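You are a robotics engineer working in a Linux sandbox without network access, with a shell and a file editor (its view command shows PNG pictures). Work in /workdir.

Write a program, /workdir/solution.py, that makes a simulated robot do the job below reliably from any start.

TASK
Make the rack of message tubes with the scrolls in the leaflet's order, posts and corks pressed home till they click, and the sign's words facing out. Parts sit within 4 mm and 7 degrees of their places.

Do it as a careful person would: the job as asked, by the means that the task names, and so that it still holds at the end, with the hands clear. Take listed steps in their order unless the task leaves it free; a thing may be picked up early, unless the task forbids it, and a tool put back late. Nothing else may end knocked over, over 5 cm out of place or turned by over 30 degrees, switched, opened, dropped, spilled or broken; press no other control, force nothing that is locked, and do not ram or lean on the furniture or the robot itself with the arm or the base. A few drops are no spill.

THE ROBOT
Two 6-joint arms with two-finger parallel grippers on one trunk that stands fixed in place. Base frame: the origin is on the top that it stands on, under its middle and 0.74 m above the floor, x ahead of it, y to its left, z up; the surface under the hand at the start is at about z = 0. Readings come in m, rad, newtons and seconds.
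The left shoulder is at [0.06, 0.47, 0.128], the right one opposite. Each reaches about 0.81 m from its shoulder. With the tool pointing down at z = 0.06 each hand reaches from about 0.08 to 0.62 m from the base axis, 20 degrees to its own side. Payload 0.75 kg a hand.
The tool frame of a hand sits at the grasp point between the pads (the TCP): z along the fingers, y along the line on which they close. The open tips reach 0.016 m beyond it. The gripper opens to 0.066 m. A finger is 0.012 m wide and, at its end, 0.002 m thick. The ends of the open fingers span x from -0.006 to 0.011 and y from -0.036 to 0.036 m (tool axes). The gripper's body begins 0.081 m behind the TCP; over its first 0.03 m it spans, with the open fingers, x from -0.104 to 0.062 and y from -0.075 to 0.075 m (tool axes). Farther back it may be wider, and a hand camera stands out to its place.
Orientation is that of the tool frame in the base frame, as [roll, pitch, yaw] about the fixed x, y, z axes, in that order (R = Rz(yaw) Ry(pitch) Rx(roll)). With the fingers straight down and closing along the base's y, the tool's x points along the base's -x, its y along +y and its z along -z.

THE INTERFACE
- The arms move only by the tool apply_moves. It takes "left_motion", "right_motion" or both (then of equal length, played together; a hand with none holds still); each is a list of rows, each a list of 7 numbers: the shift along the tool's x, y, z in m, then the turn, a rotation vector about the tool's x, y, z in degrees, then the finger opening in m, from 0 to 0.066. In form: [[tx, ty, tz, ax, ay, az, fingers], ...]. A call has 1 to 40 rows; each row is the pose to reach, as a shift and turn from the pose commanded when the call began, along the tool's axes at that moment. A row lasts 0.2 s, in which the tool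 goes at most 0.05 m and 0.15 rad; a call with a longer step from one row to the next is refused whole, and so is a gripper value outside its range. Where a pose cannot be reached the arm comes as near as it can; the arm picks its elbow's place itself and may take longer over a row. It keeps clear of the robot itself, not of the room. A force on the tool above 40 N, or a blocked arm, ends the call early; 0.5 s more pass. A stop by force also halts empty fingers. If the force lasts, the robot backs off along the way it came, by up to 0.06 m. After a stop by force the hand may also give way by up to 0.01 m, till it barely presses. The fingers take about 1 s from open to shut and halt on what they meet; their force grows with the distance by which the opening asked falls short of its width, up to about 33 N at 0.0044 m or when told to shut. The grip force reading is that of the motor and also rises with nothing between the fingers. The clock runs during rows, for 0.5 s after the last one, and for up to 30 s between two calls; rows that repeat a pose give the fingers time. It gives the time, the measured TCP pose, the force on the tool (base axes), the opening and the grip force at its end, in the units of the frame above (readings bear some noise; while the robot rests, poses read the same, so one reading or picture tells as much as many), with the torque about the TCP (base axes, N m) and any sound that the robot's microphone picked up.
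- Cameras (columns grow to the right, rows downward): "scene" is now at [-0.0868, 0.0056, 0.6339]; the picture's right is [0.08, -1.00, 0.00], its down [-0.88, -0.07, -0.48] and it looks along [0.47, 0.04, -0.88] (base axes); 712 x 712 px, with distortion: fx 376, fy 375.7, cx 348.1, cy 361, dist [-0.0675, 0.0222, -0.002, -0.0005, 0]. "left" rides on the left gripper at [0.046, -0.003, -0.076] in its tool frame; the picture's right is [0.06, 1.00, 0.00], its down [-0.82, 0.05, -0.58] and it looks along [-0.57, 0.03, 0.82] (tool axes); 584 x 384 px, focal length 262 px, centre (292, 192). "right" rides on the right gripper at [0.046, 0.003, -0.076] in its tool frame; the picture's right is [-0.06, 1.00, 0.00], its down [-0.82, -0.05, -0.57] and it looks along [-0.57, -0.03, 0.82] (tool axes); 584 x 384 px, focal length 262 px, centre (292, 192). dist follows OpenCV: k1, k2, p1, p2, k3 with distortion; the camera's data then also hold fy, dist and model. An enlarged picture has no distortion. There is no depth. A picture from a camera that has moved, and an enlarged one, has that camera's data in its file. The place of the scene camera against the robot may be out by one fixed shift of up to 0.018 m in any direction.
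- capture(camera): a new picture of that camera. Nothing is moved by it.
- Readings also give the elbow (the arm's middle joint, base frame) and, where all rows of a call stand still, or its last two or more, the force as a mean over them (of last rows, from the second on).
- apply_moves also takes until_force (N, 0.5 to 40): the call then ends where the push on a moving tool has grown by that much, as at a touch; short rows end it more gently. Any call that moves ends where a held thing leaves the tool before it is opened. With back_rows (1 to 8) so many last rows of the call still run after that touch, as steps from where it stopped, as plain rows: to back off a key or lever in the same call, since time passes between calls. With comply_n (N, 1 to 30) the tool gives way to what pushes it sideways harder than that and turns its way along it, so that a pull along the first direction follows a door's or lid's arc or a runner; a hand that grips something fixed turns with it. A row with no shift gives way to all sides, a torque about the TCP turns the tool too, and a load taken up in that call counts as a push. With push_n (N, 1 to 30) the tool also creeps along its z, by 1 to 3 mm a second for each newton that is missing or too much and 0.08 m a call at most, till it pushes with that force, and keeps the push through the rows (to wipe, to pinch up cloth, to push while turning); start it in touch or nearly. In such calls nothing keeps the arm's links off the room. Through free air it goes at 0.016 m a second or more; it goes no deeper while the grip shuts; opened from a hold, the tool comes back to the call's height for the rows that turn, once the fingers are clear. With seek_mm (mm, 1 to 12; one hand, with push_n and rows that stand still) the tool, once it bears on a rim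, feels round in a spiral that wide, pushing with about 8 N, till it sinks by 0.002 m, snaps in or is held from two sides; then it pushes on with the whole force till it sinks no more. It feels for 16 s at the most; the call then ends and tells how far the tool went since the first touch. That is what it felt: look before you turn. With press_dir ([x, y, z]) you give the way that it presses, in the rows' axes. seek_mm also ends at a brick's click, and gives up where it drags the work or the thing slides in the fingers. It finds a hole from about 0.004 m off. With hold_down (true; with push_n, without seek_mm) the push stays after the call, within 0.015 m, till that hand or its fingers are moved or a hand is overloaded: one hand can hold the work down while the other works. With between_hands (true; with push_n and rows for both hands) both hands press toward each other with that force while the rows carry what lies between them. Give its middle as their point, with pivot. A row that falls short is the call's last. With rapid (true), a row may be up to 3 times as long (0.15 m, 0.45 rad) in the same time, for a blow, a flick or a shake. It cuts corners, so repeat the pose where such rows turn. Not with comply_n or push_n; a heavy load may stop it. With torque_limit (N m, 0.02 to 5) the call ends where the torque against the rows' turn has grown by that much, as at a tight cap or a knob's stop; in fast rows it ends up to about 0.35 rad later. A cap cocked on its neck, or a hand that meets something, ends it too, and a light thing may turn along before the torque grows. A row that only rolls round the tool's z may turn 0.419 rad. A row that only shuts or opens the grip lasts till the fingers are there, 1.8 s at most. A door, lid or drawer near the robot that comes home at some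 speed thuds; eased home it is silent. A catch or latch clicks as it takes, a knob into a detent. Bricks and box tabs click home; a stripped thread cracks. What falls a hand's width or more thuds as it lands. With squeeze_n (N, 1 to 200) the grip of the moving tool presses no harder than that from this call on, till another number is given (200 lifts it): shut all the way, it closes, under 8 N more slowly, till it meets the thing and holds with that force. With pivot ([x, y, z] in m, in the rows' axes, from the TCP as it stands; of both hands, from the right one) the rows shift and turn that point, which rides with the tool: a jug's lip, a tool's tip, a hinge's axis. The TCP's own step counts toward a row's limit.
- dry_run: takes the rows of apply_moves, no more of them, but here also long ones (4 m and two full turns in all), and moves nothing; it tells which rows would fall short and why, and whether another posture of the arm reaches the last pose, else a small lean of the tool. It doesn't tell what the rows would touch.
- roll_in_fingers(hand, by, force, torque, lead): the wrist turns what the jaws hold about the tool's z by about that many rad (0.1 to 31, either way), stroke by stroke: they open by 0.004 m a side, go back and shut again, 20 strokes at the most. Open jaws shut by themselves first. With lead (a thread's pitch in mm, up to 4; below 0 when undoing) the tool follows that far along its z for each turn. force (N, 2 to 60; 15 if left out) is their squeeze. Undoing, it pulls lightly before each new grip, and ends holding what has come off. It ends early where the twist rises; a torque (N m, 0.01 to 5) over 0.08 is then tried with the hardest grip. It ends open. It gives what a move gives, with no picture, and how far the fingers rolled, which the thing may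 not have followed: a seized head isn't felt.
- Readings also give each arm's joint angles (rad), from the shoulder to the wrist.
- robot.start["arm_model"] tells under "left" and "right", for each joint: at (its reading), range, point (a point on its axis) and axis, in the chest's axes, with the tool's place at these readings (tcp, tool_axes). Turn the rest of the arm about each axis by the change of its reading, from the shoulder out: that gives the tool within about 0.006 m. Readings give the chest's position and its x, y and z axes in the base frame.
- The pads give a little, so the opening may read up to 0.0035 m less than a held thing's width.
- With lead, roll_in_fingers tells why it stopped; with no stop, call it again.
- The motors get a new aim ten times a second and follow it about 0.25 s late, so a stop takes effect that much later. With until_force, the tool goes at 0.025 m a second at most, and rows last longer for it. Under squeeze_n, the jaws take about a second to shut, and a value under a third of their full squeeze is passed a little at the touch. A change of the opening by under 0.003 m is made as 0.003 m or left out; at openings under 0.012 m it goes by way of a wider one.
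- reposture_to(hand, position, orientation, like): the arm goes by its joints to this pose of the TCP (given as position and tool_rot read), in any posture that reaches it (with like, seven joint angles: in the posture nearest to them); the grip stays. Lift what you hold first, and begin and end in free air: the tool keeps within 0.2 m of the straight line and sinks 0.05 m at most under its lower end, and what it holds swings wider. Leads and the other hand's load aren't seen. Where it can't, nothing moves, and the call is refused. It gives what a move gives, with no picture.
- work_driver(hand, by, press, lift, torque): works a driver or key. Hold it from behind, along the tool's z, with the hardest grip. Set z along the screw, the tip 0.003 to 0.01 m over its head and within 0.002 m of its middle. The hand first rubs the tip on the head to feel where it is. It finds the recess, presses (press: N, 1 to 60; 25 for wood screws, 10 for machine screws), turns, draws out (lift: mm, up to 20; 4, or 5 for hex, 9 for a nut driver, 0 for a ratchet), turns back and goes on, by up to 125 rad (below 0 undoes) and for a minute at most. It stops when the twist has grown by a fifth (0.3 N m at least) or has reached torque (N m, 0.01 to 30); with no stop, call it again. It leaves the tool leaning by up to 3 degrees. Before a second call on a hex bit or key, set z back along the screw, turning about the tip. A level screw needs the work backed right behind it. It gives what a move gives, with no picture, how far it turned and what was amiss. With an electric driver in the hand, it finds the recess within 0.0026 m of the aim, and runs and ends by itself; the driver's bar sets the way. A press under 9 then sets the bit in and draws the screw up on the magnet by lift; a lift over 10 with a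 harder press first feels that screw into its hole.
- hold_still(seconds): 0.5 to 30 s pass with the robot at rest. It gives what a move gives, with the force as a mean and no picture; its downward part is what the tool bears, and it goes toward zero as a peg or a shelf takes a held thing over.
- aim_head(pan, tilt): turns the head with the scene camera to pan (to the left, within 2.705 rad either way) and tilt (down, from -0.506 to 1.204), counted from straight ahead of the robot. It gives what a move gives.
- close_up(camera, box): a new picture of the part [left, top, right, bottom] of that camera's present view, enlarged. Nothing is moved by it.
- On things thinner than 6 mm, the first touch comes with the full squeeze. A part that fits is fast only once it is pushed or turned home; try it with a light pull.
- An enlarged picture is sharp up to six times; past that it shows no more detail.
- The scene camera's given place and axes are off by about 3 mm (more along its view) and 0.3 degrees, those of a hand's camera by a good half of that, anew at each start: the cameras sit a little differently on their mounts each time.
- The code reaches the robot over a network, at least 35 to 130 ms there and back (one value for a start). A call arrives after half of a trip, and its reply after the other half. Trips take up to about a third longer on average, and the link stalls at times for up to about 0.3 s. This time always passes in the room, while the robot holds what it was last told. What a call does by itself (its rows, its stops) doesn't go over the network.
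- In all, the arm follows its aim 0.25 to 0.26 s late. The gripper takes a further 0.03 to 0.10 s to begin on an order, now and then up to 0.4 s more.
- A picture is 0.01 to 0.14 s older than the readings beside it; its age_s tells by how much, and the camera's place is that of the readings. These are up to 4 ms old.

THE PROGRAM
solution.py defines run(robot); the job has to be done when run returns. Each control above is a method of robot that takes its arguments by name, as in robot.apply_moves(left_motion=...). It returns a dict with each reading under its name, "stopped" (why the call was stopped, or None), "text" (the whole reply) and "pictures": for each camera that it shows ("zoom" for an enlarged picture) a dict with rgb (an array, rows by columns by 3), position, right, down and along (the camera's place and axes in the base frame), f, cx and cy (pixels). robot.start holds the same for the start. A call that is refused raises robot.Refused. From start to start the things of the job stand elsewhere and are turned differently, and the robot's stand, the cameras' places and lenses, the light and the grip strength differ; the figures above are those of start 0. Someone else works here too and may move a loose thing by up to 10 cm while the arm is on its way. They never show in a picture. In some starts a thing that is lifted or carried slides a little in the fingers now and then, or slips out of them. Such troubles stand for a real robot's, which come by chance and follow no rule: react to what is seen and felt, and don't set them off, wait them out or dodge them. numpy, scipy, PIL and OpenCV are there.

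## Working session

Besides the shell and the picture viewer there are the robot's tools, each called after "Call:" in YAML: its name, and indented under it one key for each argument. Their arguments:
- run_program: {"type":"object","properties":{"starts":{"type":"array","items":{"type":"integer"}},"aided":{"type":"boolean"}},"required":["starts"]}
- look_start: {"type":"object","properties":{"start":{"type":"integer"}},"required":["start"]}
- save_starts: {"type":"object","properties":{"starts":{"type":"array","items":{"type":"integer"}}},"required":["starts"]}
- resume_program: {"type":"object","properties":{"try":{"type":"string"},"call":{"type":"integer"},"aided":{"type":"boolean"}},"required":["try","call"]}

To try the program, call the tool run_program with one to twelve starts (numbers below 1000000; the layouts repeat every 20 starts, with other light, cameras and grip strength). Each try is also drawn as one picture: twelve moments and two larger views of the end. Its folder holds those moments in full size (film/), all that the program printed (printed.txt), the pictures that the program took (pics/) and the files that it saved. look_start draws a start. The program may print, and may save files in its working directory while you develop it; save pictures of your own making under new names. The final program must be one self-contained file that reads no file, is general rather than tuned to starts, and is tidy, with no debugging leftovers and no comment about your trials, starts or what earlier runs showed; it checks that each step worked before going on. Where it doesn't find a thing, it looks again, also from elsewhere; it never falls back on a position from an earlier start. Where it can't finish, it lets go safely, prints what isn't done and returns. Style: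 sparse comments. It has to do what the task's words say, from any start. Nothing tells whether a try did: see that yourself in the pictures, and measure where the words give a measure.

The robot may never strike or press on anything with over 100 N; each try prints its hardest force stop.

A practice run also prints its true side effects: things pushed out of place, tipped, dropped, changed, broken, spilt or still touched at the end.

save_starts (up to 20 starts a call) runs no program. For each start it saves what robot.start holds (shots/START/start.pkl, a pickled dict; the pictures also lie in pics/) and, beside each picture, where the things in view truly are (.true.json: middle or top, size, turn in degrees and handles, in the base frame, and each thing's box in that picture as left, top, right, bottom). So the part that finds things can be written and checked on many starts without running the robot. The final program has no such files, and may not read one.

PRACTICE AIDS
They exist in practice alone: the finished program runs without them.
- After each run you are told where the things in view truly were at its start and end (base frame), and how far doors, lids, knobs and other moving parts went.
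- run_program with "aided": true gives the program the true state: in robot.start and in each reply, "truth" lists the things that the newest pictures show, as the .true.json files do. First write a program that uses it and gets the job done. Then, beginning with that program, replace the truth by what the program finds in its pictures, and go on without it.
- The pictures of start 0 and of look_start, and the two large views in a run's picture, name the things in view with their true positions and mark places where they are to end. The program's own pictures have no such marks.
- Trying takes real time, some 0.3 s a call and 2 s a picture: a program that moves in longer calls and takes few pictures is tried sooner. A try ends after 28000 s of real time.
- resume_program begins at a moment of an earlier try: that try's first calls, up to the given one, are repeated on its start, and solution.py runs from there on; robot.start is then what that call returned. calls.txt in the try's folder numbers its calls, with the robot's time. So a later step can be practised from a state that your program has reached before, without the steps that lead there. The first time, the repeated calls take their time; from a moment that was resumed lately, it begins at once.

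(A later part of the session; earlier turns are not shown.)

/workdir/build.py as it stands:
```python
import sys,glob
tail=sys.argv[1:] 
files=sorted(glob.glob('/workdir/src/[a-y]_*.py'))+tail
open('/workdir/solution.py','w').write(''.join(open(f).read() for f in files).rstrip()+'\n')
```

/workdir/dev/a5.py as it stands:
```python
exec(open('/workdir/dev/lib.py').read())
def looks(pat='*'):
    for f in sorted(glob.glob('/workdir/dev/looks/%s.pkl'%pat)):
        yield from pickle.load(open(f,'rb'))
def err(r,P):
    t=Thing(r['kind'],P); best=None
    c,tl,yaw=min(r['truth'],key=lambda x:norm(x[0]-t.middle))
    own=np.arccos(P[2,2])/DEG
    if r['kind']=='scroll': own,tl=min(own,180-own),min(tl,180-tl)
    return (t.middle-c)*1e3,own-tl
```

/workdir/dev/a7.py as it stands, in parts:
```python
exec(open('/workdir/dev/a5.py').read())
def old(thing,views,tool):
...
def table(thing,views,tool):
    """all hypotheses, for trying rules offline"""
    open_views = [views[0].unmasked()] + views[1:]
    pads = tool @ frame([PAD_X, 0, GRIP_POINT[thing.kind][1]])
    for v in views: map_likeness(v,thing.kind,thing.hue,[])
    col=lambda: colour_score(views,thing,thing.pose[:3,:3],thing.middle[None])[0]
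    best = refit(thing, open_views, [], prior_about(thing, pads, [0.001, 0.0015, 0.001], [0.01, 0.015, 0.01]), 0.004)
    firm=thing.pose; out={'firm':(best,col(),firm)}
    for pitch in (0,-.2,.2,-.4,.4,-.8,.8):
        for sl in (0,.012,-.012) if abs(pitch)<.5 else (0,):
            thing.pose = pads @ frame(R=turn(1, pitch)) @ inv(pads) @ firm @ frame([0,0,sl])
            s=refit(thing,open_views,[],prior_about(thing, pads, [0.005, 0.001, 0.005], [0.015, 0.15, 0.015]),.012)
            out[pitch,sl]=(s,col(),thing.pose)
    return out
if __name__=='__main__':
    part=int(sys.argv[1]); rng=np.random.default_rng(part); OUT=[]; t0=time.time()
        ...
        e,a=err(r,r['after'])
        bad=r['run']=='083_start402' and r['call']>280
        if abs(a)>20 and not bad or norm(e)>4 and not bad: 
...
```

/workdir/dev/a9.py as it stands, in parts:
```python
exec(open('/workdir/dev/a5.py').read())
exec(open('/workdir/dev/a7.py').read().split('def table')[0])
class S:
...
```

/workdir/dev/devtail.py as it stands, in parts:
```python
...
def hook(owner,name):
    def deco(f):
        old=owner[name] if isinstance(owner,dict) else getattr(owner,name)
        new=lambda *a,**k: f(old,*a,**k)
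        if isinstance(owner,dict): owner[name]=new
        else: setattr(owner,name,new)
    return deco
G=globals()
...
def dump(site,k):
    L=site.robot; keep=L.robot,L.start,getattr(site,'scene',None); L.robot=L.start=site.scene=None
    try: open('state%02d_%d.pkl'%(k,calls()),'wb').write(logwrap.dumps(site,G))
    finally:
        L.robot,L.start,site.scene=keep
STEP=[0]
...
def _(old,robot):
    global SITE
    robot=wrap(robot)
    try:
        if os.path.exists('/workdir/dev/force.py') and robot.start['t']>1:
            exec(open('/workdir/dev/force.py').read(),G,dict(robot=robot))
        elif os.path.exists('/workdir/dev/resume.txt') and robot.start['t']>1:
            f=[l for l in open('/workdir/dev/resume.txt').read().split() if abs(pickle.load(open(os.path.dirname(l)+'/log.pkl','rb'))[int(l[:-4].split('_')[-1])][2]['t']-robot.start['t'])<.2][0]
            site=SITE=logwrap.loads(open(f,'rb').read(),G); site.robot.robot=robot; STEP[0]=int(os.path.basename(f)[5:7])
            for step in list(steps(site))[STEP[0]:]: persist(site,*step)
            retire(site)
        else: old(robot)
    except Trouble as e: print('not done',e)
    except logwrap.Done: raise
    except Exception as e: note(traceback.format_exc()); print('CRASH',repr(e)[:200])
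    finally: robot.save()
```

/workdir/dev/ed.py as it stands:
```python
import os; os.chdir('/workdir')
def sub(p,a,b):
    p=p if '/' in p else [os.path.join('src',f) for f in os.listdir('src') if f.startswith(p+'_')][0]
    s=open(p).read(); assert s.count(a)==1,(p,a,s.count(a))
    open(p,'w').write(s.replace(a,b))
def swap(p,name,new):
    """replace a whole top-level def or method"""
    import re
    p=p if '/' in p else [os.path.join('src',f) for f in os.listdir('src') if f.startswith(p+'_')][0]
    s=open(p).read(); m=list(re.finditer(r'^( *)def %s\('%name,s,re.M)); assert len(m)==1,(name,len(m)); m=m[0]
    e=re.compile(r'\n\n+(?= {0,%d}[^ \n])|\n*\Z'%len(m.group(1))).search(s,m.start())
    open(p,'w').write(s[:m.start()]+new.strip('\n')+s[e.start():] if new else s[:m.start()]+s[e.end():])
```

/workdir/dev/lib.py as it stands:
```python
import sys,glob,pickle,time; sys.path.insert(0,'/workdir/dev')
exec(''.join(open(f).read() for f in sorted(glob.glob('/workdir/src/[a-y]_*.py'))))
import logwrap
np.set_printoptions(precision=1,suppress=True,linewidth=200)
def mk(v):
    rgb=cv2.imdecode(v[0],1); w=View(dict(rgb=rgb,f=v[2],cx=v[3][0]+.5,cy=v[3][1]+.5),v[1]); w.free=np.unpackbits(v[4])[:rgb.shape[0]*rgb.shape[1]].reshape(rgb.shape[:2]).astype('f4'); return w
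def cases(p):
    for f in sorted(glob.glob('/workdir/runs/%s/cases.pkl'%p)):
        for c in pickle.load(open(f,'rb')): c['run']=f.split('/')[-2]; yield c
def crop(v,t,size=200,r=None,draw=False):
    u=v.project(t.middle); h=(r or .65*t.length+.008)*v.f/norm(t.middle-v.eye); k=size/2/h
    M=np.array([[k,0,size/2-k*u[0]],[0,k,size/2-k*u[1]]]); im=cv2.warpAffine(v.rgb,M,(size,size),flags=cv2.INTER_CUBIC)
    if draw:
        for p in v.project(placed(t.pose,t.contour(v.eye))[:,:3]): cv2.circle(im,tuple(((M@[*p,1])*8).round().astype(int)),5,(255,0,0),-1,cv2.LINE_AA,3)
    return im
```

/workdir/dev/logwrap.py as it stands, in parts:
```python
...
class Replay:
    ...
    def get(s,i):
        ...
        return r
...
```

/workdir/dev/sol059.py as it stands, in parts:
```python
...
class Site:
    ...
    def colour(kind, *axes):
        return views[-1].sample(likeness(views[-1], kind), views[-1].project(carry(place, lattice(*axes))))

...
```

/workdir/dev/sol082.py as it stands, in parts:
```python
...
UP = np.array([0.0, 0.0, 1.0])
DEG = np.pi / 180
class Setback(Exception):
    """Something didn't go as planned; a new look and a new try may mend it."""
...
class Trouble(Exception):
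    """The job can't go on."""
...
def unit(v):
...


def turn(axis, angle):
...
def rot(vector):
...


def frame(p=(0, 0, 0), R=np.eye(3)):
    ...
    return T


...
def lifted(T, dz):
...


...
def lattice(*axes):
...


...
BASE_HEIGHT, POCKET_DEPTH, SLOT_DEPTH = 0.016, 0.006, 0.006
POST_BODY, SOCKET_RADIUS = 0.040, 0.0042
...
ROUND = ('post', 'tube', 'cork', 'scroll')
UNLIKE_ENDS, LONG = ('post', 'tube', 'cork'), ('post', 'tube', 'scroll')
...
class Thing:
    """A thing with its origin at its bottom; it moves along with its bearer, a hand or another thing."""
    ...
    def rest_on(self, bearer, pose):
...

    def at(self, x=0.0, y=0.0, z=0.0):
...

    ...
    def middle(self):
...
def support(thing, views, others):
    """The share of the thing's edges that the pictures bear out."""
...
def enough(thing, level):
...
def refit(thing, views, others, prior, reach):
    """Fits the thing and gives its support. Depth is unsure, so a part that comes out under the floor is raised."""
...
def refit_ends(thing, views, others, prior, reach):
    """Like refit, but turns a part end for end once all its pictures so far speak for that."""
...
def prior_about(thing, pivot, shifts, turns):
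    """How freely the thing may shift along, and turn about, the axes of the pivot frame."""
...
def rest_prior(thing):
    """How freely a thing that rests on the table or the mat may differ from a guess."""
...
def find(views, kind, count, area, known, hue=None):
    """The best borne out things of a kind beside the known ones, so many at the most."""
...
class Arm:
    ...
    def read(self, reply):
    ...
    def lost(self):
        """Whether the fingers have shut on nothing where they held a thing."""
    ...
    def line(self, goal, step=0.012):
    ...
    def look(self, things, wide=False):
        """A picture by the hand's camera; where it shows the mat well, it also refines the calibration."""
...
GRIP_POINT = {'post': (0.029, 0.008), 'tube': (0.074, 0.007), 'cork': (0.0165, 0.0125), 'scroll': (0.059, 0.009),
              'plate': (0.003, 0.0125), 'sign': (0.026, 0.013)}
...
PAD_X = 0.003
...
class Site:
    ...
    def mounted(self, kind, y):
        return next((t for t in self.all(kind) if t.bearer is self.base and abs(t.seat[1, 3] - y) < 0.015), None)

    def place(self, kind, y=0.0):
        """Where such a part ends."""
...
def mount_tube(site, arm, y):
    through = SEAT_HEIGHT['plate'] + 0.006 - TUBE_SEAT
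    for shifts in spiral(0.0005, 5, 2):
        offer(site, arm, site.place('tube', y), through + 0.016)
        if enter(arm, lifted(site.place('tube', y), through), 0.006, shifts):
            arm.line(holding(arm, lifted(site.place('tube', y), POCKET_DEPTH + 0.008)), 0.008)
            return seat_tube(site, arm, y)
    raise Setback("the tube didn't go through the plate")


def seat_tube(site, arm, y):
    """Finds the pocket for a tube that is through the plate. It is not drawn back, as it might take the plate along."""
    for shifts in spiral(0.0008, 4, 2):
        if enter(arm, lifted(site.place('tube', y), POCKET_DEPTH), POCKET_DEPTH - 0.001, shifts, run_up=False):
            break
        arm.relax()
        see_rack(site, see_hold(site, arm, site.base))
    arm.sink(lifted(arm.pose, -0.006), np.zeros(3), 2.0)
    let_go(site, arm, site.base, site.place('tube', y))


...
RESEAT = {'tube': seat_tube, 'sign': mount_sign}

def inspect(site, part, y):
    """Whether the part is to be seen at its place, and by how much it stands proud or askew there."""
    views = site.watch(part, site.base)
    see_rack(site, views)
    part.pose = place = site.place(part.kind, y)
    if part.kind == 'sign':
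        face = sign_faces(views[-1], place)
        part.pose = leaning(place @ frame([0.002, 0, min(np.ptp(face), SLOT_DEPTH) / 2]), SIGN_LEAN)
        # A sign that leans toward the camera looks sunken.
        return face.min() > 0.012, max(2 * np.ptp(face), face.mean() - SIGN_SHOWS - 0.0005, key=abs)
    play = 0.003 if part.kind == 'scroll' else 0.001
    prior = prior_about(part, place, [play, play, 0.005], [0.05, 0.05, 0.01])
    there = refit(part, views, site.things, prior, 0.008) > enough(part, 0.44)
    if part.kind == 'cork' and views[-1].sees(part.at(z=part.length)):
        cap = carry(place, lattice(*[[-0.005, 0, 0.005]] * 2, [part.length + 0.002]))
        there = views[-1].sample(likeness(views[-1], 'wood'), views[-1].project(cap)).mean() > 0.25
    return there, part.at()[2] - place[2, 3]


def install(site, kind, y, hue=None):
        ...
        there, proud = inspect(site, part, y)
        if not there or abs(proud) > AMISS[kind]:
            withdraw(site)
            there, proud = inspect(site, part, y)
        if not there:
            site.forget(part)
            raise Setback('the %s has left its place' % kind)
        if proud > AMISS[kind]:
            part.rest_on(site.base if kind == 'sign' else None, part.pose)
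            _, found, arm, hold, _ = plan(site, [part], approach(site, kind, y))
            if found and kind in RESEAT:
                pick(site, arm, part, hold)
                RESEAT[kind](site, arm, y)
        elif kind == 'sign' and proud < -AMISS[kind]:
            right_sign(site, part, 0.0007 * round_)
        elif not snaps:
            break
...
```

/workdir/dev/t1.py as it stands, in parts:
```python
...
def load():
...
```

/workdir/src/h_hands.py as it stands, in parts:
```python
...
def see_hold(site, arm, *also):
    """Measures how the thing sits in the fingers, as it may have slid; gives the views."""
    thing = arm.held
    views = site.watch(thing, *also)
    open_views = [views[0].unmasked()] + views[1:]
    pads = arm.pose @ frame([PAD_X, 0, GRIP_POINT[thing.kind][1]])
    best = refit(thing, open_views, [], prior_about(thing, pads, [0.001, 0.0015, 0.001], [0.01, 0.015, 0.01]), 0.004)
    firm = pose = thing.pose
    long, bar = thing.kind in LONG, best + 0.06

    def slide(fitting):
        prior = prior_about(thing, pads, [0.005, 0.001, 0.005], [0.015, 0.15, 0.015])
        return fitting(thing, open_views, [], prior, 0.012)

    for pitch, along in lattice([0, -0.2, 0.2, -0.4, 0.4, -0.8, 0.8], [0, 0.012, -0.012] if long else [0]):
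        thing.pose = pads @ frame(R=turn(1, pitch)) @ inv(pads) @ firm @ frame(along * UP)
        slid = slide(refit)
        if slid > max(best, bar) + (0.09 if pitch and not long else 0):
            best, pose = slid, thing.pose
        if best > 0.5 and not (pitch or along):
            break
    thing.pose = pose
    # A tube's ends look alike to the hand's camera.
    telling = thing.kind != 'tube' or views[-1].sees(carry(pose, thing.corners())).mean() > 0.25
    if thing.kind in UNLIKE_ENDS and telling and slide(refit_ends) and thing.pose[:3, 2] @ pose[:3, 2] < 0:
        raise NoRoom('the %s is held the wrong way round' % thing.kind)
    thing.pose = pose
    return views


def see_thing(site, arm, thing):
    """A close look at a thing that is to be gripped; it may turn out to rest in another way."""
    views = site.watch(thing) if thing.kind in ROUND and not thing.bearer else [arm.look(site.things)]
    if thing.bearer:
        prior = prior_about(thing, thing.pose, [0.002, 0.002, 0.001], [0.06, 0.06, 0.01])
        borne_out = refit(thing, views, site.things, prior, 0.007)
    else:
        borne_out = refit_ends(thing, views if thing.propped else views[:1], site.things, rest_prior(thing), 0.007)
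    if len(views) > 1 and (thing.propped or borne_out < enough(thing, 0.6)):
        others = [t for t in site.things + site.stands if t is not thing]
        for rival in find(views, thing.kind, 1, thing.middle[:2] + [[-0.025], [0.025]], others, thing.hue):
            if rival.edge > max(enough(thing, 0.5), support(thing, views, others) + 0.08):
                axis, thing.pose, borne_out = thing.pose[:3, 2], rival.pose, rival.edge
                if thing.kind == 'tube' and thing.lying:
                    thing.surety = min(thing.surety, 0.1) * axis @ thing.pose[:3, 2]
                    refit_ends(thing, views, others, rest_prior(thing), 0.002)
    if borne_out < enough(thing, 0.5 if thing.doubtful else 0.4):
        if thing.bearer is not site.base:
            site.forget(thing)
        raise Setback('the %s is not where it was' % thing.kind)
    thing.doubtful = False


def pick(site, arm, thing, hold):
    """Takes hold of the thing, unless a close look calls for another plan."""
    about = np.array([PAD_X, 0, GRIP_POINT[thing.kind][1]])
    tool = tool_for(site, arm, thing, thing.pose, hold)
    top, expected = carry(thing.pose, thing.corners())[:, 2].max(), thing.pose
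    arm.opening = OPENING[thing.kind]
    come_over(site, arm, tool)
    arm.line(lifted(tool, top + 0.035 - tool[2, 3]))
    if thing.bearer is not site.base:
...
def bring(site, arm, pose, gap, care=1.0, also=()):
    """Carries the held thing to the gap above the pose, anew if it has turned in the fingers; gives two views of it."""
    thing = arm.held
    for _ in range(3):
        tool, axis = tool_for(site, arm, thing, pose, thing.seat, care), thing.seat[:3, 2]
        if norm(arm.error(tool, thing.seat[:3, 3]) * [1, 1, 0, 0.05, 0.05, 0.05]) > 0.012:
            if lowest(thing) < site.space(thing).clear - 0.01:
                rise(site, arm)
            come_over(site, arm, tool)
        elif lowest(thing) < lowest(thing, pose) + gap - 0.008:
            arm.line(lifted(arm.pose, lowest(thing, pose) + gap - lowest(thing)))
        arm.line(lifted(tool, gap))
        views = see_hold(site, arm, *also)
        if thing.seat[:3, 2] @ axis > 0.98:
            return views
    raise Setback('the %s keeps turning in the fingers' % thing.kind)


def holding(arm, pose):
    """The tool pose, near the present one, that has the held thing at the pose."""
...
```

```bash
cd /workdir; cat > dev/b1.py <<'E'
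exec(open('/workdir/dev/a5.py').read())
exec(open('/workdir/dev/a7.py').read().split('if __name__')[0].split('\n',1)[1].replace('if abs(pitch)<.5 else (0,)','if thing.kind in LONG else (0,)'))
rng=np.random.default_rng(1)
for kind in sys.argv[1:]:
    OUT=[]
    for r in looks():
        if r['ctx']!='hold' or r['kind']!=kind or r['run'][:3] in('081','074') and kind=='tube' or r['run']=='055_start109': continue
        e,a=err(r,r['after']); bad=r['run']=='083_start402' and r['call']>280
        if not bad and abs(a)>4 and (norm(e)<20 or kind!='cork' or r['after'][2,2]>.9): continue
        if r['before'][:3,2]@r['after'][:3,2]<0: continue
        views=[mk(v) for v in r['views']]; pads=r['tool']@frame([PAD_X,0,GRIP_POINT[kind][1]])
        for k in range(1 if bad else 3):
            p,s=(rng.normal()*.25,rng.normal()*(.008 if kind in LONG else .002))
            P=r['before'] if k==0 else pads@frame(R=turn(1,p))@inv(pads)@r['after']@frame([0,0,s])
            OUT.append(dict(run=r['run'],call=r['call'],k=k,p=p,s=s,ref=r['after'],truth=r['truth'],kind=kind,bad=bad,tab=table(Thing(kind,P.copy(),r['hue']),views,r['tool'])))
    pickle.dump(OUT,open('/workdir/dev/holdtab_%s.pkl'%kind,'wb')); print(kind,len(OUT))
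E
export OMP_NUM_THREADS=1 OPENBLAS_NUM_THREADS=1; python3 dev/b1.py tube cork & python3 dev/b1.py post scroll; wait
cat > dev/b2.py <<'E'
exec(open('/workdir/dev/a5.py').read())
def old(T,kind):
    best,_,pose=T['firm']
    for p in (0,-.4,.4,-.8,.8):
        s,_,P=T[p,0]
        if s>best+(.15 if p else .06): best,pose=s,P
        if best>(.39 if kind=='tube' else .5): break
    return pose,best
def new(stop,m0,m1):
    def f(T,kind):
        sc={k:T[k][0]-(0 if k=='firm' else m0+m1*abs(k[0])) for k in T}
        k=max(['firm',(0,0)],key=sc.get)
        if T[k][0]<stop: k=max(T,key=sc.get)
        return T[k][2],T[k][0]
    return f
def wrong(r,P):
    if r['bad']:
        e,a=err(r,P); return norm(e)>4 or abs(a)>4
    return norm(P[:3,3]-r['ref'][:3,3])>.0035 or np.arccos(min(1,P[:3,2]@r['ref'][:3,2]))/DEG>(8 if r['kind']=='cork' else 4)
for kind in ('tube','post','scroll','cork'):
    R=pickle.load(open('/workdir/dev/holdtab_%s.pkl'%kind,'rb')); print(kind,sum(r['k']>0 for r in R))
    def ev(name,f):
        o=[(r,*f(r['tab'],kind)) for r in R]
        print('  %-18s'%name,'perturbed',sum(wrong(r,P) for r,P,s in o if r['k']),'402:',[int(wrong(r,P)) for r,P,s in o if r['bad']],'plain',[(r['run'][:3]+r['run'][9:],r['call']) for r,P,s in o if r['k']==0 and not r['bad'] and wrong(r,P)][:6])
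    ev('old',old)
    for stop in (.5,.65,1):
        for m0,m1 in ((.06,0),(.06,.06),(.06,.12),(.04,.2)): ev('%s %s %s'%(stop,m0,m1),new(stop,m0,m1))
    for r in R:
        if r['k']==0 and r['run']=='057_start109' and r['call'] in (242,356): print({k:round(v[0],2) for k,v in r['tab'].items() if k=='firm' or v[0]>r['tab']['firm'][0]})
E
python3 dev/b2.py
```

```text
tube 562
cork 628
post 612
scroll 648
tube 372
  old                perturbed 103 402: [1, 1, 1, 1] plain []
  0.5 0.06 0         perturbed 11 402: [0, 0, 0, 0] plain [('057109', 242), ('057109', 356)]
  0.5 0.06 0.06      perturbed 11 402: [0, 0, 1, 0] plain []
  0.5 0.06 0.12      perturbed 12 402: [0, 1, 1, 0] plain []
  0.5 0.04 0.2       perturbed 14 402: [0, 1, 1, 0] plain []
  0.65 0.06 0        perturbed 10 402: [0, 0, 0, 0] plain [('057109', 242), ('057109', 356)]
  0.65 0.06 0.06     perturbed 10 402: [0, 0, 1, 0] plain []
  0.65 0.06 0.12     perturbed 11 402: [0, 1, 1, 0] plain []
  0.65 0.04 0.2      perturbed 13 402: [0, 1, 1, 0] plain []
  1 0.06 0           perturbed 10 402: [0, 0, 0, 0] plain [('057109', 242), ('057109', 356)]
  1 0.06 0.06        perturbed 10 402: [0, 0, 1, 0] plain []
  1 0.06 0.12        perturbed 11 402: [0, 1, 1, 0] plain []
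  1 0.04 0.2         perturbed 13 402: [0, 1, 1, 0] plain []
{'firm': np.float64(0.32), (0.8, -0.012): np.float64(0.4)}
{'firm': np.float64(0.31), (0, 0): np.float64(0.32), (0.2, 0): np.float64(0.32), (0.8, 0): np.float64(0.34), (0.8, 0.012): np.float64(0.32), (0.8, -0.012): np.float64(0.39)}
post 408
  old                perturbed 112 402: [] plain []
  0.5 0.06 0         perturbed 41 402: [] plain []
  0.5 0.06 0.06      perturbed 41 402: [] plain []
  0.5 0.06 0.12      perturbed 41 402: [] plain []
  0.5 0.04 0.2       perturbed 42 402: [] plain []
  0.65 0.06 0        perturbed 9 402: [] plain []
  0.65 0.06 0.06     perturbed 9 402: [] plain []
  0.65 0.06 0.12     perturbed 9 402: [] plain []
  0.65 0.04 0.2      perturbed 10 402: [] plain []
  1 0.06 0           perturbed 5 402: [] plain []
  1 0.06 0.06        perturbed 5 402: [] plain []
  1 0.06 0.12        perturbed 6 402: [] plain []
  1 0.04 0.2         perturbed 7 402: [] plain []
scroll 432
  old                perturbed 130 402: [] plain []
  0.5 0.06 0         perturbed 103 402: [] plain []
  0.5 0.06 0.06      perturbed 103 402: [] plain []
  0.5 0.06 0.12      perturbed 103 402: [] plain []
  0.5 0.04 0.2       perturbed 103 402: [] plain []
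  0.65 0.06 0        perturbed 26 402: [] plain []
  0.65 0.06 0.06     perturbed 26 402: [] plain []
  0.65 0.06 0.12     perturbed 26 402: [] plain []
  0.65 0.04 0.2      perturbed 27 402: [] plain []
  1 0.06 0           perturbed 3 402: [] plain []
  1 0.06 0.06        perturbed 3 402: [] plain []
  1 0.06 0.12        perturbed 3 402: [] plain []
  1 0.04 0.2         perturbed 3 402: [] plain []
cork 418
  old                perturbed 86 402: [1] plain [('057133', 495), ('057133', 813)]
  0.5 0.06 0         perturbed 77 402: [1] plain [('057133', 495), ('057133', 813)]
  0.5 0.06 0.06      perturbed 77 402: [1] plain [('057133', 495), ('057133', 813)]
  0.5 0.06 0.12      perturbed 75 402: [1] plain [('057133', 495), ('057133', 813)]
  0.5 0.04 0.2       perturbed 77 402: [1] plain [('057133', 495), ('057133', 813)]
  0.65 0.06 0        perturbed 69 402: [1] plain [('054103', 611), ('054106', 637), ('055108', 502), ('055113', 586), ('057133', 654), ('057133', 813)]
  0.65 0.06 0.06     perturbed 63 402: [1] plain [('054103', 611), ('055113', 586), ('057133', 654), ('057133', 813), ('058120', 607), ('058120', 619)]
  0.65 0.06 0.12     perturbed 54 402: [1] plain [('057133', 654), ('057133', 813), ('058120', 607), ('058120', 619), ('0813', 720)]
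  0.65 0.04 0.2      perturbed 53 402: [1] plain [('057133', 813), ('058120', 607), ('058120', 619)]
  1 0.06 0           perturbed 67 402: [1] plain [('054103', 611), ('054106', 637), ('055108', 502), ('055113', 586), ('057118', 449), ('057133', 654)]
  1 0.06 0.06        perturbed 59 402: [1] plain [('054103', 611), ('055113', 586), ('057133', 654), ('057133', 813), ('058120', 607), ('058120', 619)]
  1 0.06 0.12        perturbed 51 402: [1] plain [('057133', 654), ('057133', 813), ('058120', 607), ('058120', 619), ('0813', 720)]
  1 0.04 0.2         perturbed 54 402: [1] plain [('057133', 813), ('058120', 607), ('058120', 619)]
```

```bash
cd /workdir; python3 - <<'E'
exec(open('/workdir/dev/ed.py').read())
sub('h','''    long, bar = thing.kind in LONG, best + 0.06
''','''    long, best = thing.kind in LONG, best + 0.06
''')
sub('h','''        slid = slide(refit)
        if slid > max(best, bar) + (0.09 if pitch and not long else 0):
            best, pose = slid, thing.pose
        if best > 0.5 and not (pitch or along):
            break
''','''        slid = slide(refit) - (0.06 if long else 0.2) * abs(pitch)
        if slid > best:
            best, pose = slid, thing.pose
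        if best > 0.55 and not long:
            break
''')
E
cat > dev/b3.py <<'E'
exec(open('/workdir/dev/a5.py').read())
src=open('/workdir/src_bak_081/h_hands.py').read(); exec(src[src.index('def see_thing'):src.index('def pick')].replace('def see_thing','def see_old'))
class S:
    base=None
    def __init__(s,v,r): s.v=v; s.things=[Thing(*x) for x in r['others']]; s.stands=[Thing(*x) for x in r['stands']]
    def watch(s,*a): return s.v
    def forget(s,t): pass
rng=np.random.default_rng(1)
for kind in sys.argv[1:]:
    n=0; bad=np.zeros((2,2),int); lost=bad.copy(); cpu=np.zeros(2)
    for r in looks():
        if r['ctx']!='see' or r['kind']!=kind or r['bearer']: continue
        e,a=err(r,r['after']); special=(r['run'],r['call'])==('083_start402',279)
        if (norm(e)>4 or 4<abs(a)<170) and not special: continue
        lying=abs(r['after'][2,2])<.9
        if not lying and rng.random()<.7: continue
        views=[mk(v) for v in r['views']]; n+=1
        for k in range(4):
            P=r['before']
            if k:
                P=frame(np.r_[rng.normal(size=2)*.006,0])@r['after']; t=Thing(kind,P)
                if lying:
                    end=t.at(z=t.length*rng.integers(2)); ax=unit(np.cross(t.middle-end,UP))
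                    P=frame(end,rot(ax*abs(rng.normal())*.2+UP*rng.normal()*.08))@frame(-end)@P
            for j,f in enumerate((see_old,see_thing)):
                t=Thing(kind,P.copy(),r['hue']); t.surety=r['surety']; t.doubtful=r['doubtful']; t0=time.process_time()
                try: f(S(views,r),None,t)
                except Setback:
                    lost[min(k,1),j]+=1
                    if not k: print('lost',j,r['run'],r['call'])
                    continue
                cpu[j]+=(time.process_time()-t0)*(k==0)
                e,a=err(r,t.pose); a=min(abs(a),abs(abs(a)-180)) if not lying else abs(np.arcsin(t.pose[2,2])-np.arcsin(r['after'][2,2]*(not special))*np.sign(t.pose[:3,2]@r['after'][:3,2]))/DEG
                w=norm(e)>4.5 or a>5; bad[min(k,1),j]+=w
                if w and (j or not k): print(kind,'k',k,'new' if j else 'old',r['run'],r['call'],e,'%.1f'%a)
    print(kind,n,'wrong plain old/new',bad[0],'perturbed',bad[1],'lost',lost[0],lost[1],'cpu',cpu/n*100)
E
python3 - <<'E'
exec(open('/workdir/dev/ed.py').read())
swap('h','see_thing','''def see_thing(site, arm, thing):
    """A close look at a thing that is to be gripped; it may turn out to rest in another way."""
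    views = site.watch(thing) if thing.kind in ROUND and not thing.bearer else [arm.look(site.things)]
    if thing.bearer:
        prior = prior_about(thing, thing.pose, [0.002, 0.002, 0.001], [0.06, 0.06, 0.01])
        borne_out = refit(thing, views, site.things, prior, 0.007)
    else:
        borne_out = refit_ends(thing, views if thing.propped else views[:1], site.things, rest_prior(thing), 0.007)
    if len(views) > 1 and (thing.lying or borne_out < enough(thing, 0.6)):
        others = [t for t in site.things + site.stands if t is not thing]
        for rival in find(views, thing.kind, 1, thing.middle[:2] + [[-0.025], [0.025]], others, thing.hue):
            # Glass on the bare table has faint edges, but a clear colour.
            worth = max(rival.edge, rival.score - 0.35)
            if worth > enough(thing, 0.5) and rival.edge > support(thing, views, others) + 0.08:
                axis, thing.pose, borne_out = thing.pose[:3, 2], rival.pose, worth
                if thing.kind == 'tube' and thing.lying:
                    thing.surety = min(thing.surety, 0.1) * axis @ thing.pose[:3, 2]
                    refit_ends(thing, views, others, rest_prior(thing), 0.002)
    if borne_out < enough(thing, 0.5 if thing.doubtful else 0.4):
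        if thing.bearer is not site.base:
            site.forget(thing)
        raise Setback('the %s is not where it was' % thing.kind)
    thing.doubtful = False
''')
E
export OMP_NUM_THREADS=1 OPENBLAS_NUM_THREADS=1; timeout 560 python3 dev/b3.py tube scroll cork & timeout 560 python3 dev/b3.py post; wait
```

```text
post k 2 new 054_start106 45 [ 8.5 -9.3 -1. ] 5.7
post k 3 new 054_start106 45 [ 8.4 -9.2 -0.9] 5.7
post k 1 new 054_start107 45 [-9.  -0.9 -3.4] 0.2
post k 3 new 054_start107 45 [3.9 0.1 0.2] 8.0
post k 1 new 055_start108 88 [-10.6  -1.2  -0. ] 0.1
post k 3 new 055_start108 88 [-10.6  -1.2  -0. ] 0.1
post k 2 new 055_start110 45 [7.9 4.7 0.4] 0.1
post k 3 new 055_start111 44 [ 9.4 -3.8 -0.4] 0.0
post k 1 new 055_start112 102 [5.5 8.3 0.2] 0.0
post k 2 new 055_start112 102 [5.6 8.5 0.2] 0.0
post k 1 new 055_start114 45 [5.6 2.2 0.2] 2.8
post k 3 new 055_start114 45 [ 9.3  2.  -0.3] 0.3
post k 1 new 055_start115 45 [4.5 2.9 0.3] 5.1
post k 2 new 055_start115 86 [ 2.  -0.9  0.8] 14.8
post k 1 new 057_start109 45 [ 0.  -1.2  1.8] 6.8
post k 1 new 057_start117 88 [22.3 -7.1  6. ] 21.7
post k 3 new 057_start117 88 [2.8 1.1 0.5] 15.8
post k 1 new 057_start118 45 [-8.6 -2.7 -3. ] 0.0
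post k 3 new 057_start118 45 [-8.6 -2.7 -3. ] 0.1
post k 1 new 057_start129 130 [ 0.8 -0.3  2.8] 6.7
post k 1 new 061_start202 45 [-0.8  1.5  4.2] 7.8
post k 2 new 061_start202 45 [-0.7  0.7  2.7] 5.5
post k 2 new 061_start202 86 [-2.1  1.1  6.2] 16.7
post k 3 new 061_start202 86 [ 8.2 -2.2  8.1] 7.1
post k 0 new 061_start203 87 [-6.8  8.3  0.5] 0.2
post k 1 new 066_start229 45 [ 1.7  9.3 -0.5] 0.0
post k 2 new 066_start232 45 [ 4.3 -9.4 -0.6] 7.0
post k 3 new 066_start232 45 [  7.6 -17.4  -1.2] 4.2
post k 2 new 066_start232 50 [ 4.5 -9.9 -0.3] 7.7
post k 3 new 066_start232 50 [ 0.8  1.  11.8] 27.7
post k 1 new 066_start238 45 [-8.7 -2.6 -3.9] 2.5
post k 1 new 074_start15 68 [ 0.2 -0.3  1.5] 6.4
post k 2 new 074_start15 68 [-0.2 -0.2  0.8] 5.6
post k 3 new 074_start15 68 [ 0.4 -0.3  1.8] 6.5
post k 3 new 074_start17 88 [ 4.9  2.8 -1.5] 19.0
post k 2 new 074_start37 87 [8.  4.  2.8] 4.1
post k 3 new 074_start37 87 [-2.1 -0.9  2.9] 5.2
post k 1 new 074_start6 45 [ 8.2 -8.8 -1.9] 5.4
post k 3 new 074_start6 45 [ 8.2 -8.8 -1.7] 6.0
post k 1 new 081_start17 45 [-0.3  0.3  1.6] 6.5
post k 1 new 081_start17 87 [ 6.2  3.5 -1.8] 22.6
post k 2 new 083_start402 45 [-1.2 -8.7  0.7] 0.2
post 135 wrong plain old/new [0 1] perturbed [60 41] lost [0 0] [24 18] cpu [ 2.4 21.1]
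tube k 1 new 054_start102 289 [0.8 2.4 6.2] 9.6
tube k 2 new 054_start102 289 [ 1.2 -0.3 13.6] 21.0
tube k 2 new 054_start103 259 [ 6.4 -0.7 -0.5] 0.2
tube k 3 new 054_start106 263 [ 0.2 -5.  -0.7] 0.2
tube k 2 new 055_start108 308 [-2.8  0.3  8.4] 10.7
lost 0 055_start109 274
lost 1 055_start109 274
tube k 3 new 055_start109 308 [-28.1  -1.8  30.4] 89.7
tube k 2 new 055_start115 259 [ 0.4 -6.1  5.5] 8.8
tube k 0 new 055_start115 285 [-0.4  7.8  1.3] 0.2
tube k 1 new 057_start117 287 [ 1.2 -9.5 -0.1] 1.2
tube k 3 new 057_start149 343 [ 4.9 -0.5  0.1] 0.1
tube k 2 new 058_start120 284 [ 0.3 -7.5 -0.3] 0.7
tube k 1 new 061_start203 256 [ 5.4 -0.6 -0.6] 0.1
tube k 2 new 061_start203 256 [ 4.9 -1.1  0.1] 0.0
tube k 1 new 074_start15 133 [-8.2  4.7 -0.5] 0.2
tube k 0 old 074_start15 217 [-0.3 -3.5  3.9] 7.1
tube k 3 new 074_start9 314 [ 5.5 -0.2 -0.5] 1.1
tube k 1 new 081_start17 608 [  0.3  -0.9 -10.3] 0.0
tube k 3 new 081_start3 361 [ 5.  -0.6 -0. ] 0.2
tube k 1 new 081_start9 228 [ 4.6 -0.1  0.7] 0.3
tube k 3 new 081_start9 283 [ 5.1 -0.3 -0.3] 0.1
tube k 0 old 083_start402 279 [-0.1 -8.5  6.6] 10.2
tube 123 wrong plain old/new [2 1] perturbed [24 18] lost [1 1] [51 23] cpu [10.7 20.7]
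scroll k 1 new 081_start17 476 [ -0.5 -14.2   0.8] 0.0
scroll k 2 new 081_start17 652 [1.6 9.8 0.7] 0.2
scroll k 3 new 081_start17 652 [1.6 9.7 0.7] 0.2
scroll k 0 new 081_start6 522 [-0.9 -4.4  0.9] 0.0
scroll k 1 new 081_start6 522 [ -2.5 -10.    0.9] 0.0
scroll k 3 new 081_start6 522 [-1.9 -8.1  1. ] 0.0
scroll k 1 new 081_start9 548 [ -0.8 -14.1   1. ] 0.0
scroll k 1 new 081_start9 610 [ 4.6  8.  -0.4] 0.0
scroll 8 wrong plain old/new [0 1] perturbed [12  7] lost [0 0] [0 0] cpu [ 8.8 19.1]
cork k 1 new 054_start104 595 [-0.2 11.  -0. ] 6.1
cork k 2 new 054_start104 595 [ 0.6  3.8 -0.5] 30.5
cork k 3 new 054_start104 595 [ 0.4  3.6 -0.5] 30.4
cork k 0 new 054_start106 608 [-2.   4.9 -0.5] 30.4
cork k 3 new 054_start106 608 [-2.   4.9 -0.5] 30.4
cork k 2 new 058_start124 565 [-0.7  4.7  1.2] 27.2
cork k 3 new 058_start124 565 [ 0.1  3.8 -0.3] 31.0
cork 28 wrong plain old/new [0 1] perturbed [4 6] lost [0 0] [3 3] cpu [ 3.8 18. ]
```

```bash
cd /workdir; sed -n '/^def see_hold/,/^def pick/p' src/h_hands.py
```

```text
def see_hold(site, arm, *also):
    """Measures how the thing sits in the fingers, as it may have slid; gives the views."""
    thing = arm.held
    views = site.watch(thing, *also)
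    open_views = [views[0].unmasked()] + views[1:]
    pads = arm.pose @ frame([PAD_X, 0, GRIP_POINT[thing.kind][1]])
    best = refit(thing, open_views, [], prior_about(thing, pads, [0.001, 0.0015, 0.001], [0.01, 0.015, 0.01]), 0.004)
    firm = pose = thing.pose
    long, best = thing.kind in LONG, best + 0.06

    def slide(fitting):
        prior = prior_about(thing, pads, [0.005, 0.001, 0.005], [0.015, 0.15, 0.015])
        return fitting(thing, open_views, [], prior, 0.012)

    for pitch, along in lattice([0, -0.2, 0.2, -0.4, 0.4, -0.8, 0.8], [0, 0.012, -0.012] if long else [0]):
        thing.pose = pads @ frame(R=turn(1, pitch)) @ inv(pads) @ firm @ frame(along * UP)
        slid = slide(refit) - (0.06 if long else 0.2) * abs(pitch)
        if slid > best:
            best, pose = slid, thing.pose
        if best > 0.55 and not long:
            break
    thing.pose = pose
    # A tube's ends look alike to the hand's camera.
    telling = thing.kind != 'tube' or views[-1].sees(carry(pose, thing.corners())).mean() > 0.25
    if thing.kind in UNLIKE_ENDS and telling and slide(refit_ends) and thing.pose[:3, 2] @ pose[:3, 2] < 0:
        raise NoRoom('the %s is held the wrong way round' % thing.kind)
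    thing.pose = pose
    return views


def see_thing(site, arm, thing):
    """A close look at a thing that is to be gripped; it may turn out to rest in another way."""
    views = site.watch(thing) if thing.kind in ROUND and not thing.bearer else [arm.look(site.things)]
    if thing.bearer:
        prior = prior_about(thing, thing.pose, [0.002, 0.002, 0.001], [0.06, 0.06, 0.01])
        borne_out = refit(thing, views, site.things, prior, 0.007)
    else:
        borne_out = refit_ends(thing, views if thing.propped else views[:1], site.things, rest_prior(thing), 0.007)
    if len(views) > 1 and (thing.lying or borne_out < enough(thing, 0.6)):
        others = [t for t in site.things + site.stands if t is not thing]
        for rival in find(views, thing.kind, 1, thing.middle[:2] + [[-0.025], [0.025]], others, thing.hue):
            # Glass on the bare table has faint edges, but a clear colour.
            worth = max(rival.edge, rival.score - 0.35)
            if worth > enough(thing, 0.5) and rival.edge > support(thing, views, others) + 0.08:
                axis, thing.pose, borne_out = thing.pose[:3, 2], rival.pose, worth
                if thing.kind == 'tube' and thing.lying:
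                    thing.surety = min(thing.surety, 0.1) * axis @ thing.pose[:3, 2]
                    refit_ends(thing, views, others, rest_prior(thing), 0.002)
    if borne_out < enough(thing, 0.5 if thing.doubtful else 0.4):
        if thing.bearer is not site.base:
            site.forget(thing)
        raise Setback('the %s is not where it was' % thing.kind)
    thing.doubtful = False


def pick(site, arm, thing, hold):
```

```bash
cd /workdir; cat > dev/b4.py <<'E'
s=open('/workdir/dev/b3.py').read()
s=s.replace("rng=np.random.default_rng(1)","""rng=np.random.default_rng(1)
src=open('/workdir/src/h_hands.py').read(); src=src[src.index('def see_thing'):src.index('def pick')]
exec(src.replace('def see_thing','def v1').replace('(thing.lying or','(thing.propped or'))
exec(src.replace('def see_thing','def v2').replace('(thing.lying or','(thing.lying and thing.kind in LONG or').replace('support(thing, views, others)','refit(copy.copy(thing), views, others, rest_prior(thing), 0.003)'))
exec(src.replace('def see_thing','def v3').replace('(thing.lying or','(thing.lying and thing.kind in LONG and abs(thing.pose[2,2])>.05 or thing.propped or').replace('support(thing, views, others)','refit(copy.copy(thing), views, others, rest_prior(thing), 0.003)'))
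""").replace("(see_old,see_thing)","(see_old,v1,v2,v3)").replace("np.zeros((2,2),int)","np.zeros((2,4),int)").replace("cpu=np.zeros(2)","cpu=np.zeros(4)").replace("if w and (j or not k)","if w and not k").replace("'new' if j else 'old'","j").replace("range(4):\n            P=","range(3):\n            P=")
exec(s)
E
export OMP_NUM_THREADS=1 OPENBLAS_NUM_THREADS=1; timeout 570 python3 dev/b4.py tube scroll cork & timeout 570 python3 dev/b4.py post; wait
```

```text
post 144 wrong plain old/new [0 0 0 0] perturbed [49 51 35 36] lost [0 0 0 0] [ 7  5 15 15] cpu [ 2.5  2.4 22.3  5.4]
lost 0 055_start109 274
lost 1 055_start109 274
lost 2 055_start109 274
lost 3 055_start109 274
tube k 0 0 074_start15 217 [-0.3 -3.5  3.9] 7.1
tube k 0 1 074_start15 217 [-0.3 -3.5  3.9] 7.1
tube k 0 2 074_start15 217 [-0.3 -3.5  3.9] 7.1
tube k 0 3 074_start15 217 [-0.3 -3.5  3.9] 7.1
tube k 0 0 083_start402 279 [-0.1 -8.5  6.6] 10.2
tube 119 wrong plain old/new [2 1 1 1] perturbed [22 23 22 26] lost [1 1 1 1] [25  4 10 10] cpu [11.3 10.2 22.9 11.4]
scroll 8 wrong plain old/new [0 0 0 0] perturbed [3 3 3 3] lost [0 0 0 0] [0 0 0 0] cpu [10.2  8.6 24.8  9.4]
cork 33 wrong plain old/new [0 0 0 0] perturbed [5 5 5 5] lost [0 0 0 0] [2 2 5 5] cpu [4.1 3.9 3.9 3.9]
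```

```bash
cd /workdir; python3 - <<'E'
exec(open('/workdir/dev/ed.py').read())
sub('h',"(thing.lying or borne_out","(thing.propped or borne_out")
sub('h',"    if thing.bearer is not site.base:\n        see_thing(site, arm, thing)","    if thing.bearer is not site.base or thing.kind in ROUND:\n        see_thing(site, arm, thing)")
sub('g',"abs(t.seat[1, 3] - y) < 0.015","abs(t.seat[1, 3] - y) < 0.02")
sub('i',"""            arm.line(holding(arm, lifted(site.place('tube', y), POCKET_DEPTH + 0.008)), 0.008)
            return seat_tube""","""            return seat_tube""")
sub('i',"""as it might take the plate along.\"\"\"
""","""as it might take the plate along.\"\"\"
    arm.line(holding(arm, lifted(site.place('tube', y), POCKET_DEPTH + 0.008)), 0.008)
""")
sub('i',"part.rest_on(site.base if kind == 'sign' else None, part.pose)","part.rest_on(site.base if kind in RESEAT else None, part.pose)")
sub('i',"""def inspect(site, part, y):""",'''def missed_pocket(site, tube, views, y, upright):
    """Whether the tube is better borne out leaning in the plate's hole, with its foot beside the pocket."""
    hole = site.place('plate', y) @ frame([0, 0, 0.003])
    fits = [(max(upright + 0.06, enough(tube, 0.38)), tube.pose)]
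    for azimuth, lean in lattice(np.arange(8) * np.pi / 4, [0.14, 0.28]):
        tube.pose = hole @ frame(R=turn(2, azimuth) @ turn(1, lean)) @ frame([0, 0, -POST_BODY - 0.002])
        prior = prior_about(tube, hole, [0.0007, 0.0007, 0.002], [0.06] * 3)
        fits.append((refit(tube, views, site.things, prior, 0.006), tube.pose))
    tube.pose = max(fits, key=lambda f: f[0])[1]
    return max(f[0] for f in fits) > fits[0][0]


def inspect(site, part, y):''')
sub('i',"""    there = refit(part, views, site.things, prior, 0.008) > enough(part, 0.44)
""","""    borne_out = refit(part, views, site.things, prior, 0.008)
    if part.kind == 'tube' and missed_pocket(site, part, views, y, borne_out):
        return True, norm(part.at() - place[:3, 3])
    there = borne_out > enough(part, 0.44)
""")
E
cat > dev/b5.py <<'E'
exec(open('/workdir/dev/a5.py').read())
class S(Site):
    def __init__(s,v,r):
        s.v=v; s.things=[Thing(*x) for x in r['others']]; s.base=[t for t in s.things if t.kind=='base'][0]
    def watch(s,*a): return s.v
def see_rack(*a): pass
_r=refit
def refit(*a):
    SC.append(_r(*a)); return SC[-1]
D=[]; t0=time.process_time()
for r in looks():
    if r['ctx']!='inspect': continue
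    SC=[]; t=Thing('tube',r['before']); there,proud=inspect(S([mk(v) for v in r['views']],r),t,*r['more'])
    e,a=err(r,t.pose); D.append((SC[0],max(SC[1:])))
    if not there or abs(proud)>.004 or max(SC[1:])>SC[0]+.03: print(r['run'],r['call'],there,'%.1f'%(proud*1e3),e,'%.1f'%a,'%.2f %.2f'%D[-1],min(r['truth'],key=lambda x:norm(x[0]-t.middle))[1])
D=np.array(D); print(len(D),np.percentile(D[:,0],[0,1,5,50])*100,np.percentile(D[:,0]-D[:,1],[0,1,2,5,50])*100,(time.process_time()-t0)/len(D))
E
export OMP_NUM_THREADS=1 OPENBLAS_NUM_THREADS=1; python3 dev/b5.py
```

```text
054_start104 309 True 0.1 [ 0.1 -0.4 -0.3] 0.8 0.56 0.59 0
074_start9 310 True 4.7 [-0.5  0.2 -1.8] -173.3 0.49 0.58 177
083_start402 314 True 13.9 [-0.1 -0.3  0.4] -0.1 0.22 0.56 17
083_start402 319 True 14.0 [-0.4 -0.4  0.8] -0.0 0.24 0.65 17
229 [22.  42.  47.3 57.9] [-40.4  -7.   -1.2  -0.4  12.5] 0.6974010091353712
```

```bash
cd /workdir; python3 - <<'E'
exec(open('/workdir/dev/ed.py').read())
sub('i',"max(upright + 0.06, enough(tube, 0.38))","max(upright + 0.1, enough(tube, 0.44))")
E
cat > dev/oldtail.py <<'E'
_src=open('/workdir/src_bak_081/h_hands.py').read(); _new=see_hold,see_thing
exec(_src[_src.index('def see_hold'):_src.index('def pick')])
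@hook(G,'inspect')
def _(old,*a):
    G['see_hold'],G['see_thing']=_new; return old(*a)
@hook(G,'persist')
def _(old,*a):
    if STEP[0]>10: raise Trouble('enough')
    return old(*a)
E
ls runs/083_start402/state09*; echo /workdir/runs/083_start402/state09_275.pkl > dev/resume.txt; python3 build.py dev/devtail.py dev/oldtail.py
```

```text
runs/083_start402/state09_275.pkl
```

Call:
resume_program:
  try: "083_start402"
  call: 275
  aided: true

```text
start 402: the program ran to its end; ended at 391 s after 0 calls; force stops 0; side effects: none; picture: runs/084_start402/film.png
truly, at the start (base frame, m): rack top plate middle [0.27, 0.015, 0.021], turned -90.0 degrees; message tube middle [0.393, 0.255, 0.053], turned 24.0 degrees; pink message scroll middle [0.437, -0.292, 0.046], turned -90.0 degrees; message tube middle [0.493, 0.249, 0.053], turned 39.0 degrees; yellow message scroll middle [0.437, -0.151, 0.046], turned -90.0 degrees; message tube middle [0.378, 0.465, 0.012], turned -1.0 degrees; green message scroll middle [0.437, -0.339, 0.046], turned -90.0 degrees; message tube middle [0.497, 0.142, 0.053], turned -62.0 degrees; blue message scroll middle [0.437, -0.198, 0.046], turned -90.0 degrees; message tube middle [0.483, -0.015, 0.053], turned -2.0 degrees; purple message scroll middle [0.437, -0.245, 0.046], turned -90.0 degrees; rack sign middle [0.27, -0.225, 0.025], turned -90.0 degrees; rack post middle [0.217, -0.036, 0.019], turned -6.0 degrees; rack post middle [0.192, 0.015, 0.014], turned -150.0 degrees; cork stopper middle [0.51, 0.402, 0.021], turned 40.0 degrees; cork stopper middle [0.386, 0.334, 0.021], turned 17.0 degrees
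truly, at the end (base frame, m): rack top plate middle [0.387, 0.013, 0.069], turned -90.0 degrees; message tube middle [0.387, 0.013, 0.063], turned -7.0 degrees; pink message scroll middle [0.437, -0.292, 0.046], turned -90.0 degrees; message tube middle [0.388, -0.028, 0.063], turned -1.0 degrees; yellow message scroll middle [0.437, -0.151, 0.046], turned -90.0 degrees; message tube middle [0.378, 0.465, 0.012], turned -1.0 degrees; green message scroll middle [0.437, -0.339, 0.046], turned -90.0 degrees; message tube middle [0.388, 0.054, 0.063], turned -82.0 degrees; blue message scroll middle [0.437, -0.198, 0.046], turned -90.0 degrees; message tube middle [0.388, -0.067, 0.063], turned -3.0 degrees; purple message scroll middle [0.437, -0.245, 0.046], turned -90.0 degrees; rack sign middle [0.27, -0.225, 0.025], turned -90.0 degrees; rack post middle [0.388, 0.124, 0.051], turned -98.0 degrees; rack post middle [0.387, -0.096, 0.051], turned 135.0 degrees; cork stopper middle [0.51, 0.402, 0.021], turned 40.0 degrees; cork stopper middle [0.386, 0.334, 0.021], turned 17.0 degrees
CRASH KeyError('t')
```

```bash
cd /workdir; python3 - <<'E'
p='/workdir/dev/devtail.py'; s=open(p).read()
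s=s.replace("robot.start['t']>1","robot.start.get('t',9)>1").replace("if abs(pickle.load","if 't' not in robot.start or abs(pickle.load")
open(p,'w').write(s)
E
python3 build.py dev/devtail.py dev/oldtail.py
```

```text
(no output)
```

Call:
resume_program:
  try: "083_start402"
  call: 275
  aided: true

```text
start 402: the program ran to its end; ended at 391 s after 0 calls; force stops 0; side effects: none; picture: runs/085_start402/film.png
truly, at the start (base frame, m): rack top plate middle [0.27, 0.015, 0.021], turned -90.0 degrees; message tube middle [0.393, 0.255, 0.053], turned 24.0 degrees; pink message scroll middle [0.437, -0.292, 0.046], turned -90.0 degrees; message tube middle [0.493, 0.249, 0.053], turned 39.0 degrees; yellow message scroll middle [0.437, -0.151, 0.046], turned -90.0 degrees; message tube middle [0.378, 0.465, 0.012], turned -1.0 degrees; green message scroll middle [0.437, -0.339, 0.046], turned -90.0 degrees; message tube middle [0.497, 0.142, 0.053], turned -62.0 degrees; blue message scroll middle [0.437, -0.198, 0.046], turned -90.0 degrees; message tube middle [0.483, -0.015, 0.053], turned -2.0 degrees; purple message scroll middle [0.437, -0.245, 0.046], turned -90.0 degrees; rack sign middle [0.27, -0.225, 0.025], turned -90.0 degrees; rack post middle [0.217, -0.036, 0.019], turned -6.0 degrees; rack post middle [0.192, 0.015, 0.014], turned -150.0 degrees; cork stopper middle [0.51, 0.402, 0.021], turned 40.0 degrees; cork stopper middle [0.386, 0.334, 0.021], turned 17.0 degrees
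truly, at the end (base frame, m): rack top plate middle [0.387, 0.013, 0.069], turned -90.0 degrees; message tube middle [0.387, 0.013, 0.063], turned -7.0 degrees; pink message scroll middle [0.437, -0.292, 0.046], turned -90.0 degrees; message tube middle [0.388, -0.028, 0.063], turned -1.0 degrees; yellow message scroll middle [0.437, -0.151, 0.046], turned -90.0 degrees; message tube middle [0.378, 0.465, 0.012], turned -1.0 degrees; green message scroll middle [0.437, -0.339, 0.046], turned -90.0 degrees; message tube middle [0.388, 0.054, 0.063], turned -82.0 degrees; blue message scroll middle [0.437, -0.198, 0.046], turned -90.0 degrees; message tube middle [0.388, -0.067, 0.063], turned -3.0 degrees; purple message scroll middle [0.437, -0.245, 0.046], turned -90.0 degrees; rack sign middle [0.27, -0.225, 0.025], turned -90.0 degrees; rack post middle [0.388, 0.124, 0.051], turned -98.0 degrees; rack post middle [0.387, -0.096, 0.051], turned 135.0 degrees; cork stopper middle [0.51, 0.402, 0.021], turned 40.0 degrees; cork stopper middle [0.386, 0.334, 0.021], turned 17.0 degrees
CRASH KeyError('t')
```

```bash
cd /workdir; tail -8 runs/085_start402/notes.txt | cut -c1-260; python3 - <<'E'
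p='/workdir/dev/devtail.py'; s=open(p).read()
s=s.replace("[2]['t']-robot.start['t'])<.2]","[2].get('t',robot.start['t'])-robot.start['t'])<.2]")
open(p,'w').write(s)
E
python3 build.py dev/devtail.py dev/oldtail.py
```

```text
[0] Traceback (most recent call last):
  File "solution.py", line 2403, in _
    f=[l for l in open('/workdir/dev/resume.txt').read().split() if 't' not in robot.start or abs(pickle.load(open(os.path.dirname(l)+'/log.pkl','rb'))[int(l[:-4].split('_')[-1])][2]['t']-robot.start['t'])<.2][0]
                                                                                                  ~~~~~~~~~~~~~~~~~~~~~~~~~~~~~~~~~~~~~~~~~~~~~~~~~~~~~~~~~~~~~~~~~~~~~~~~~~~~~~~~~~~~^^^^^
KeyError: 't'
```

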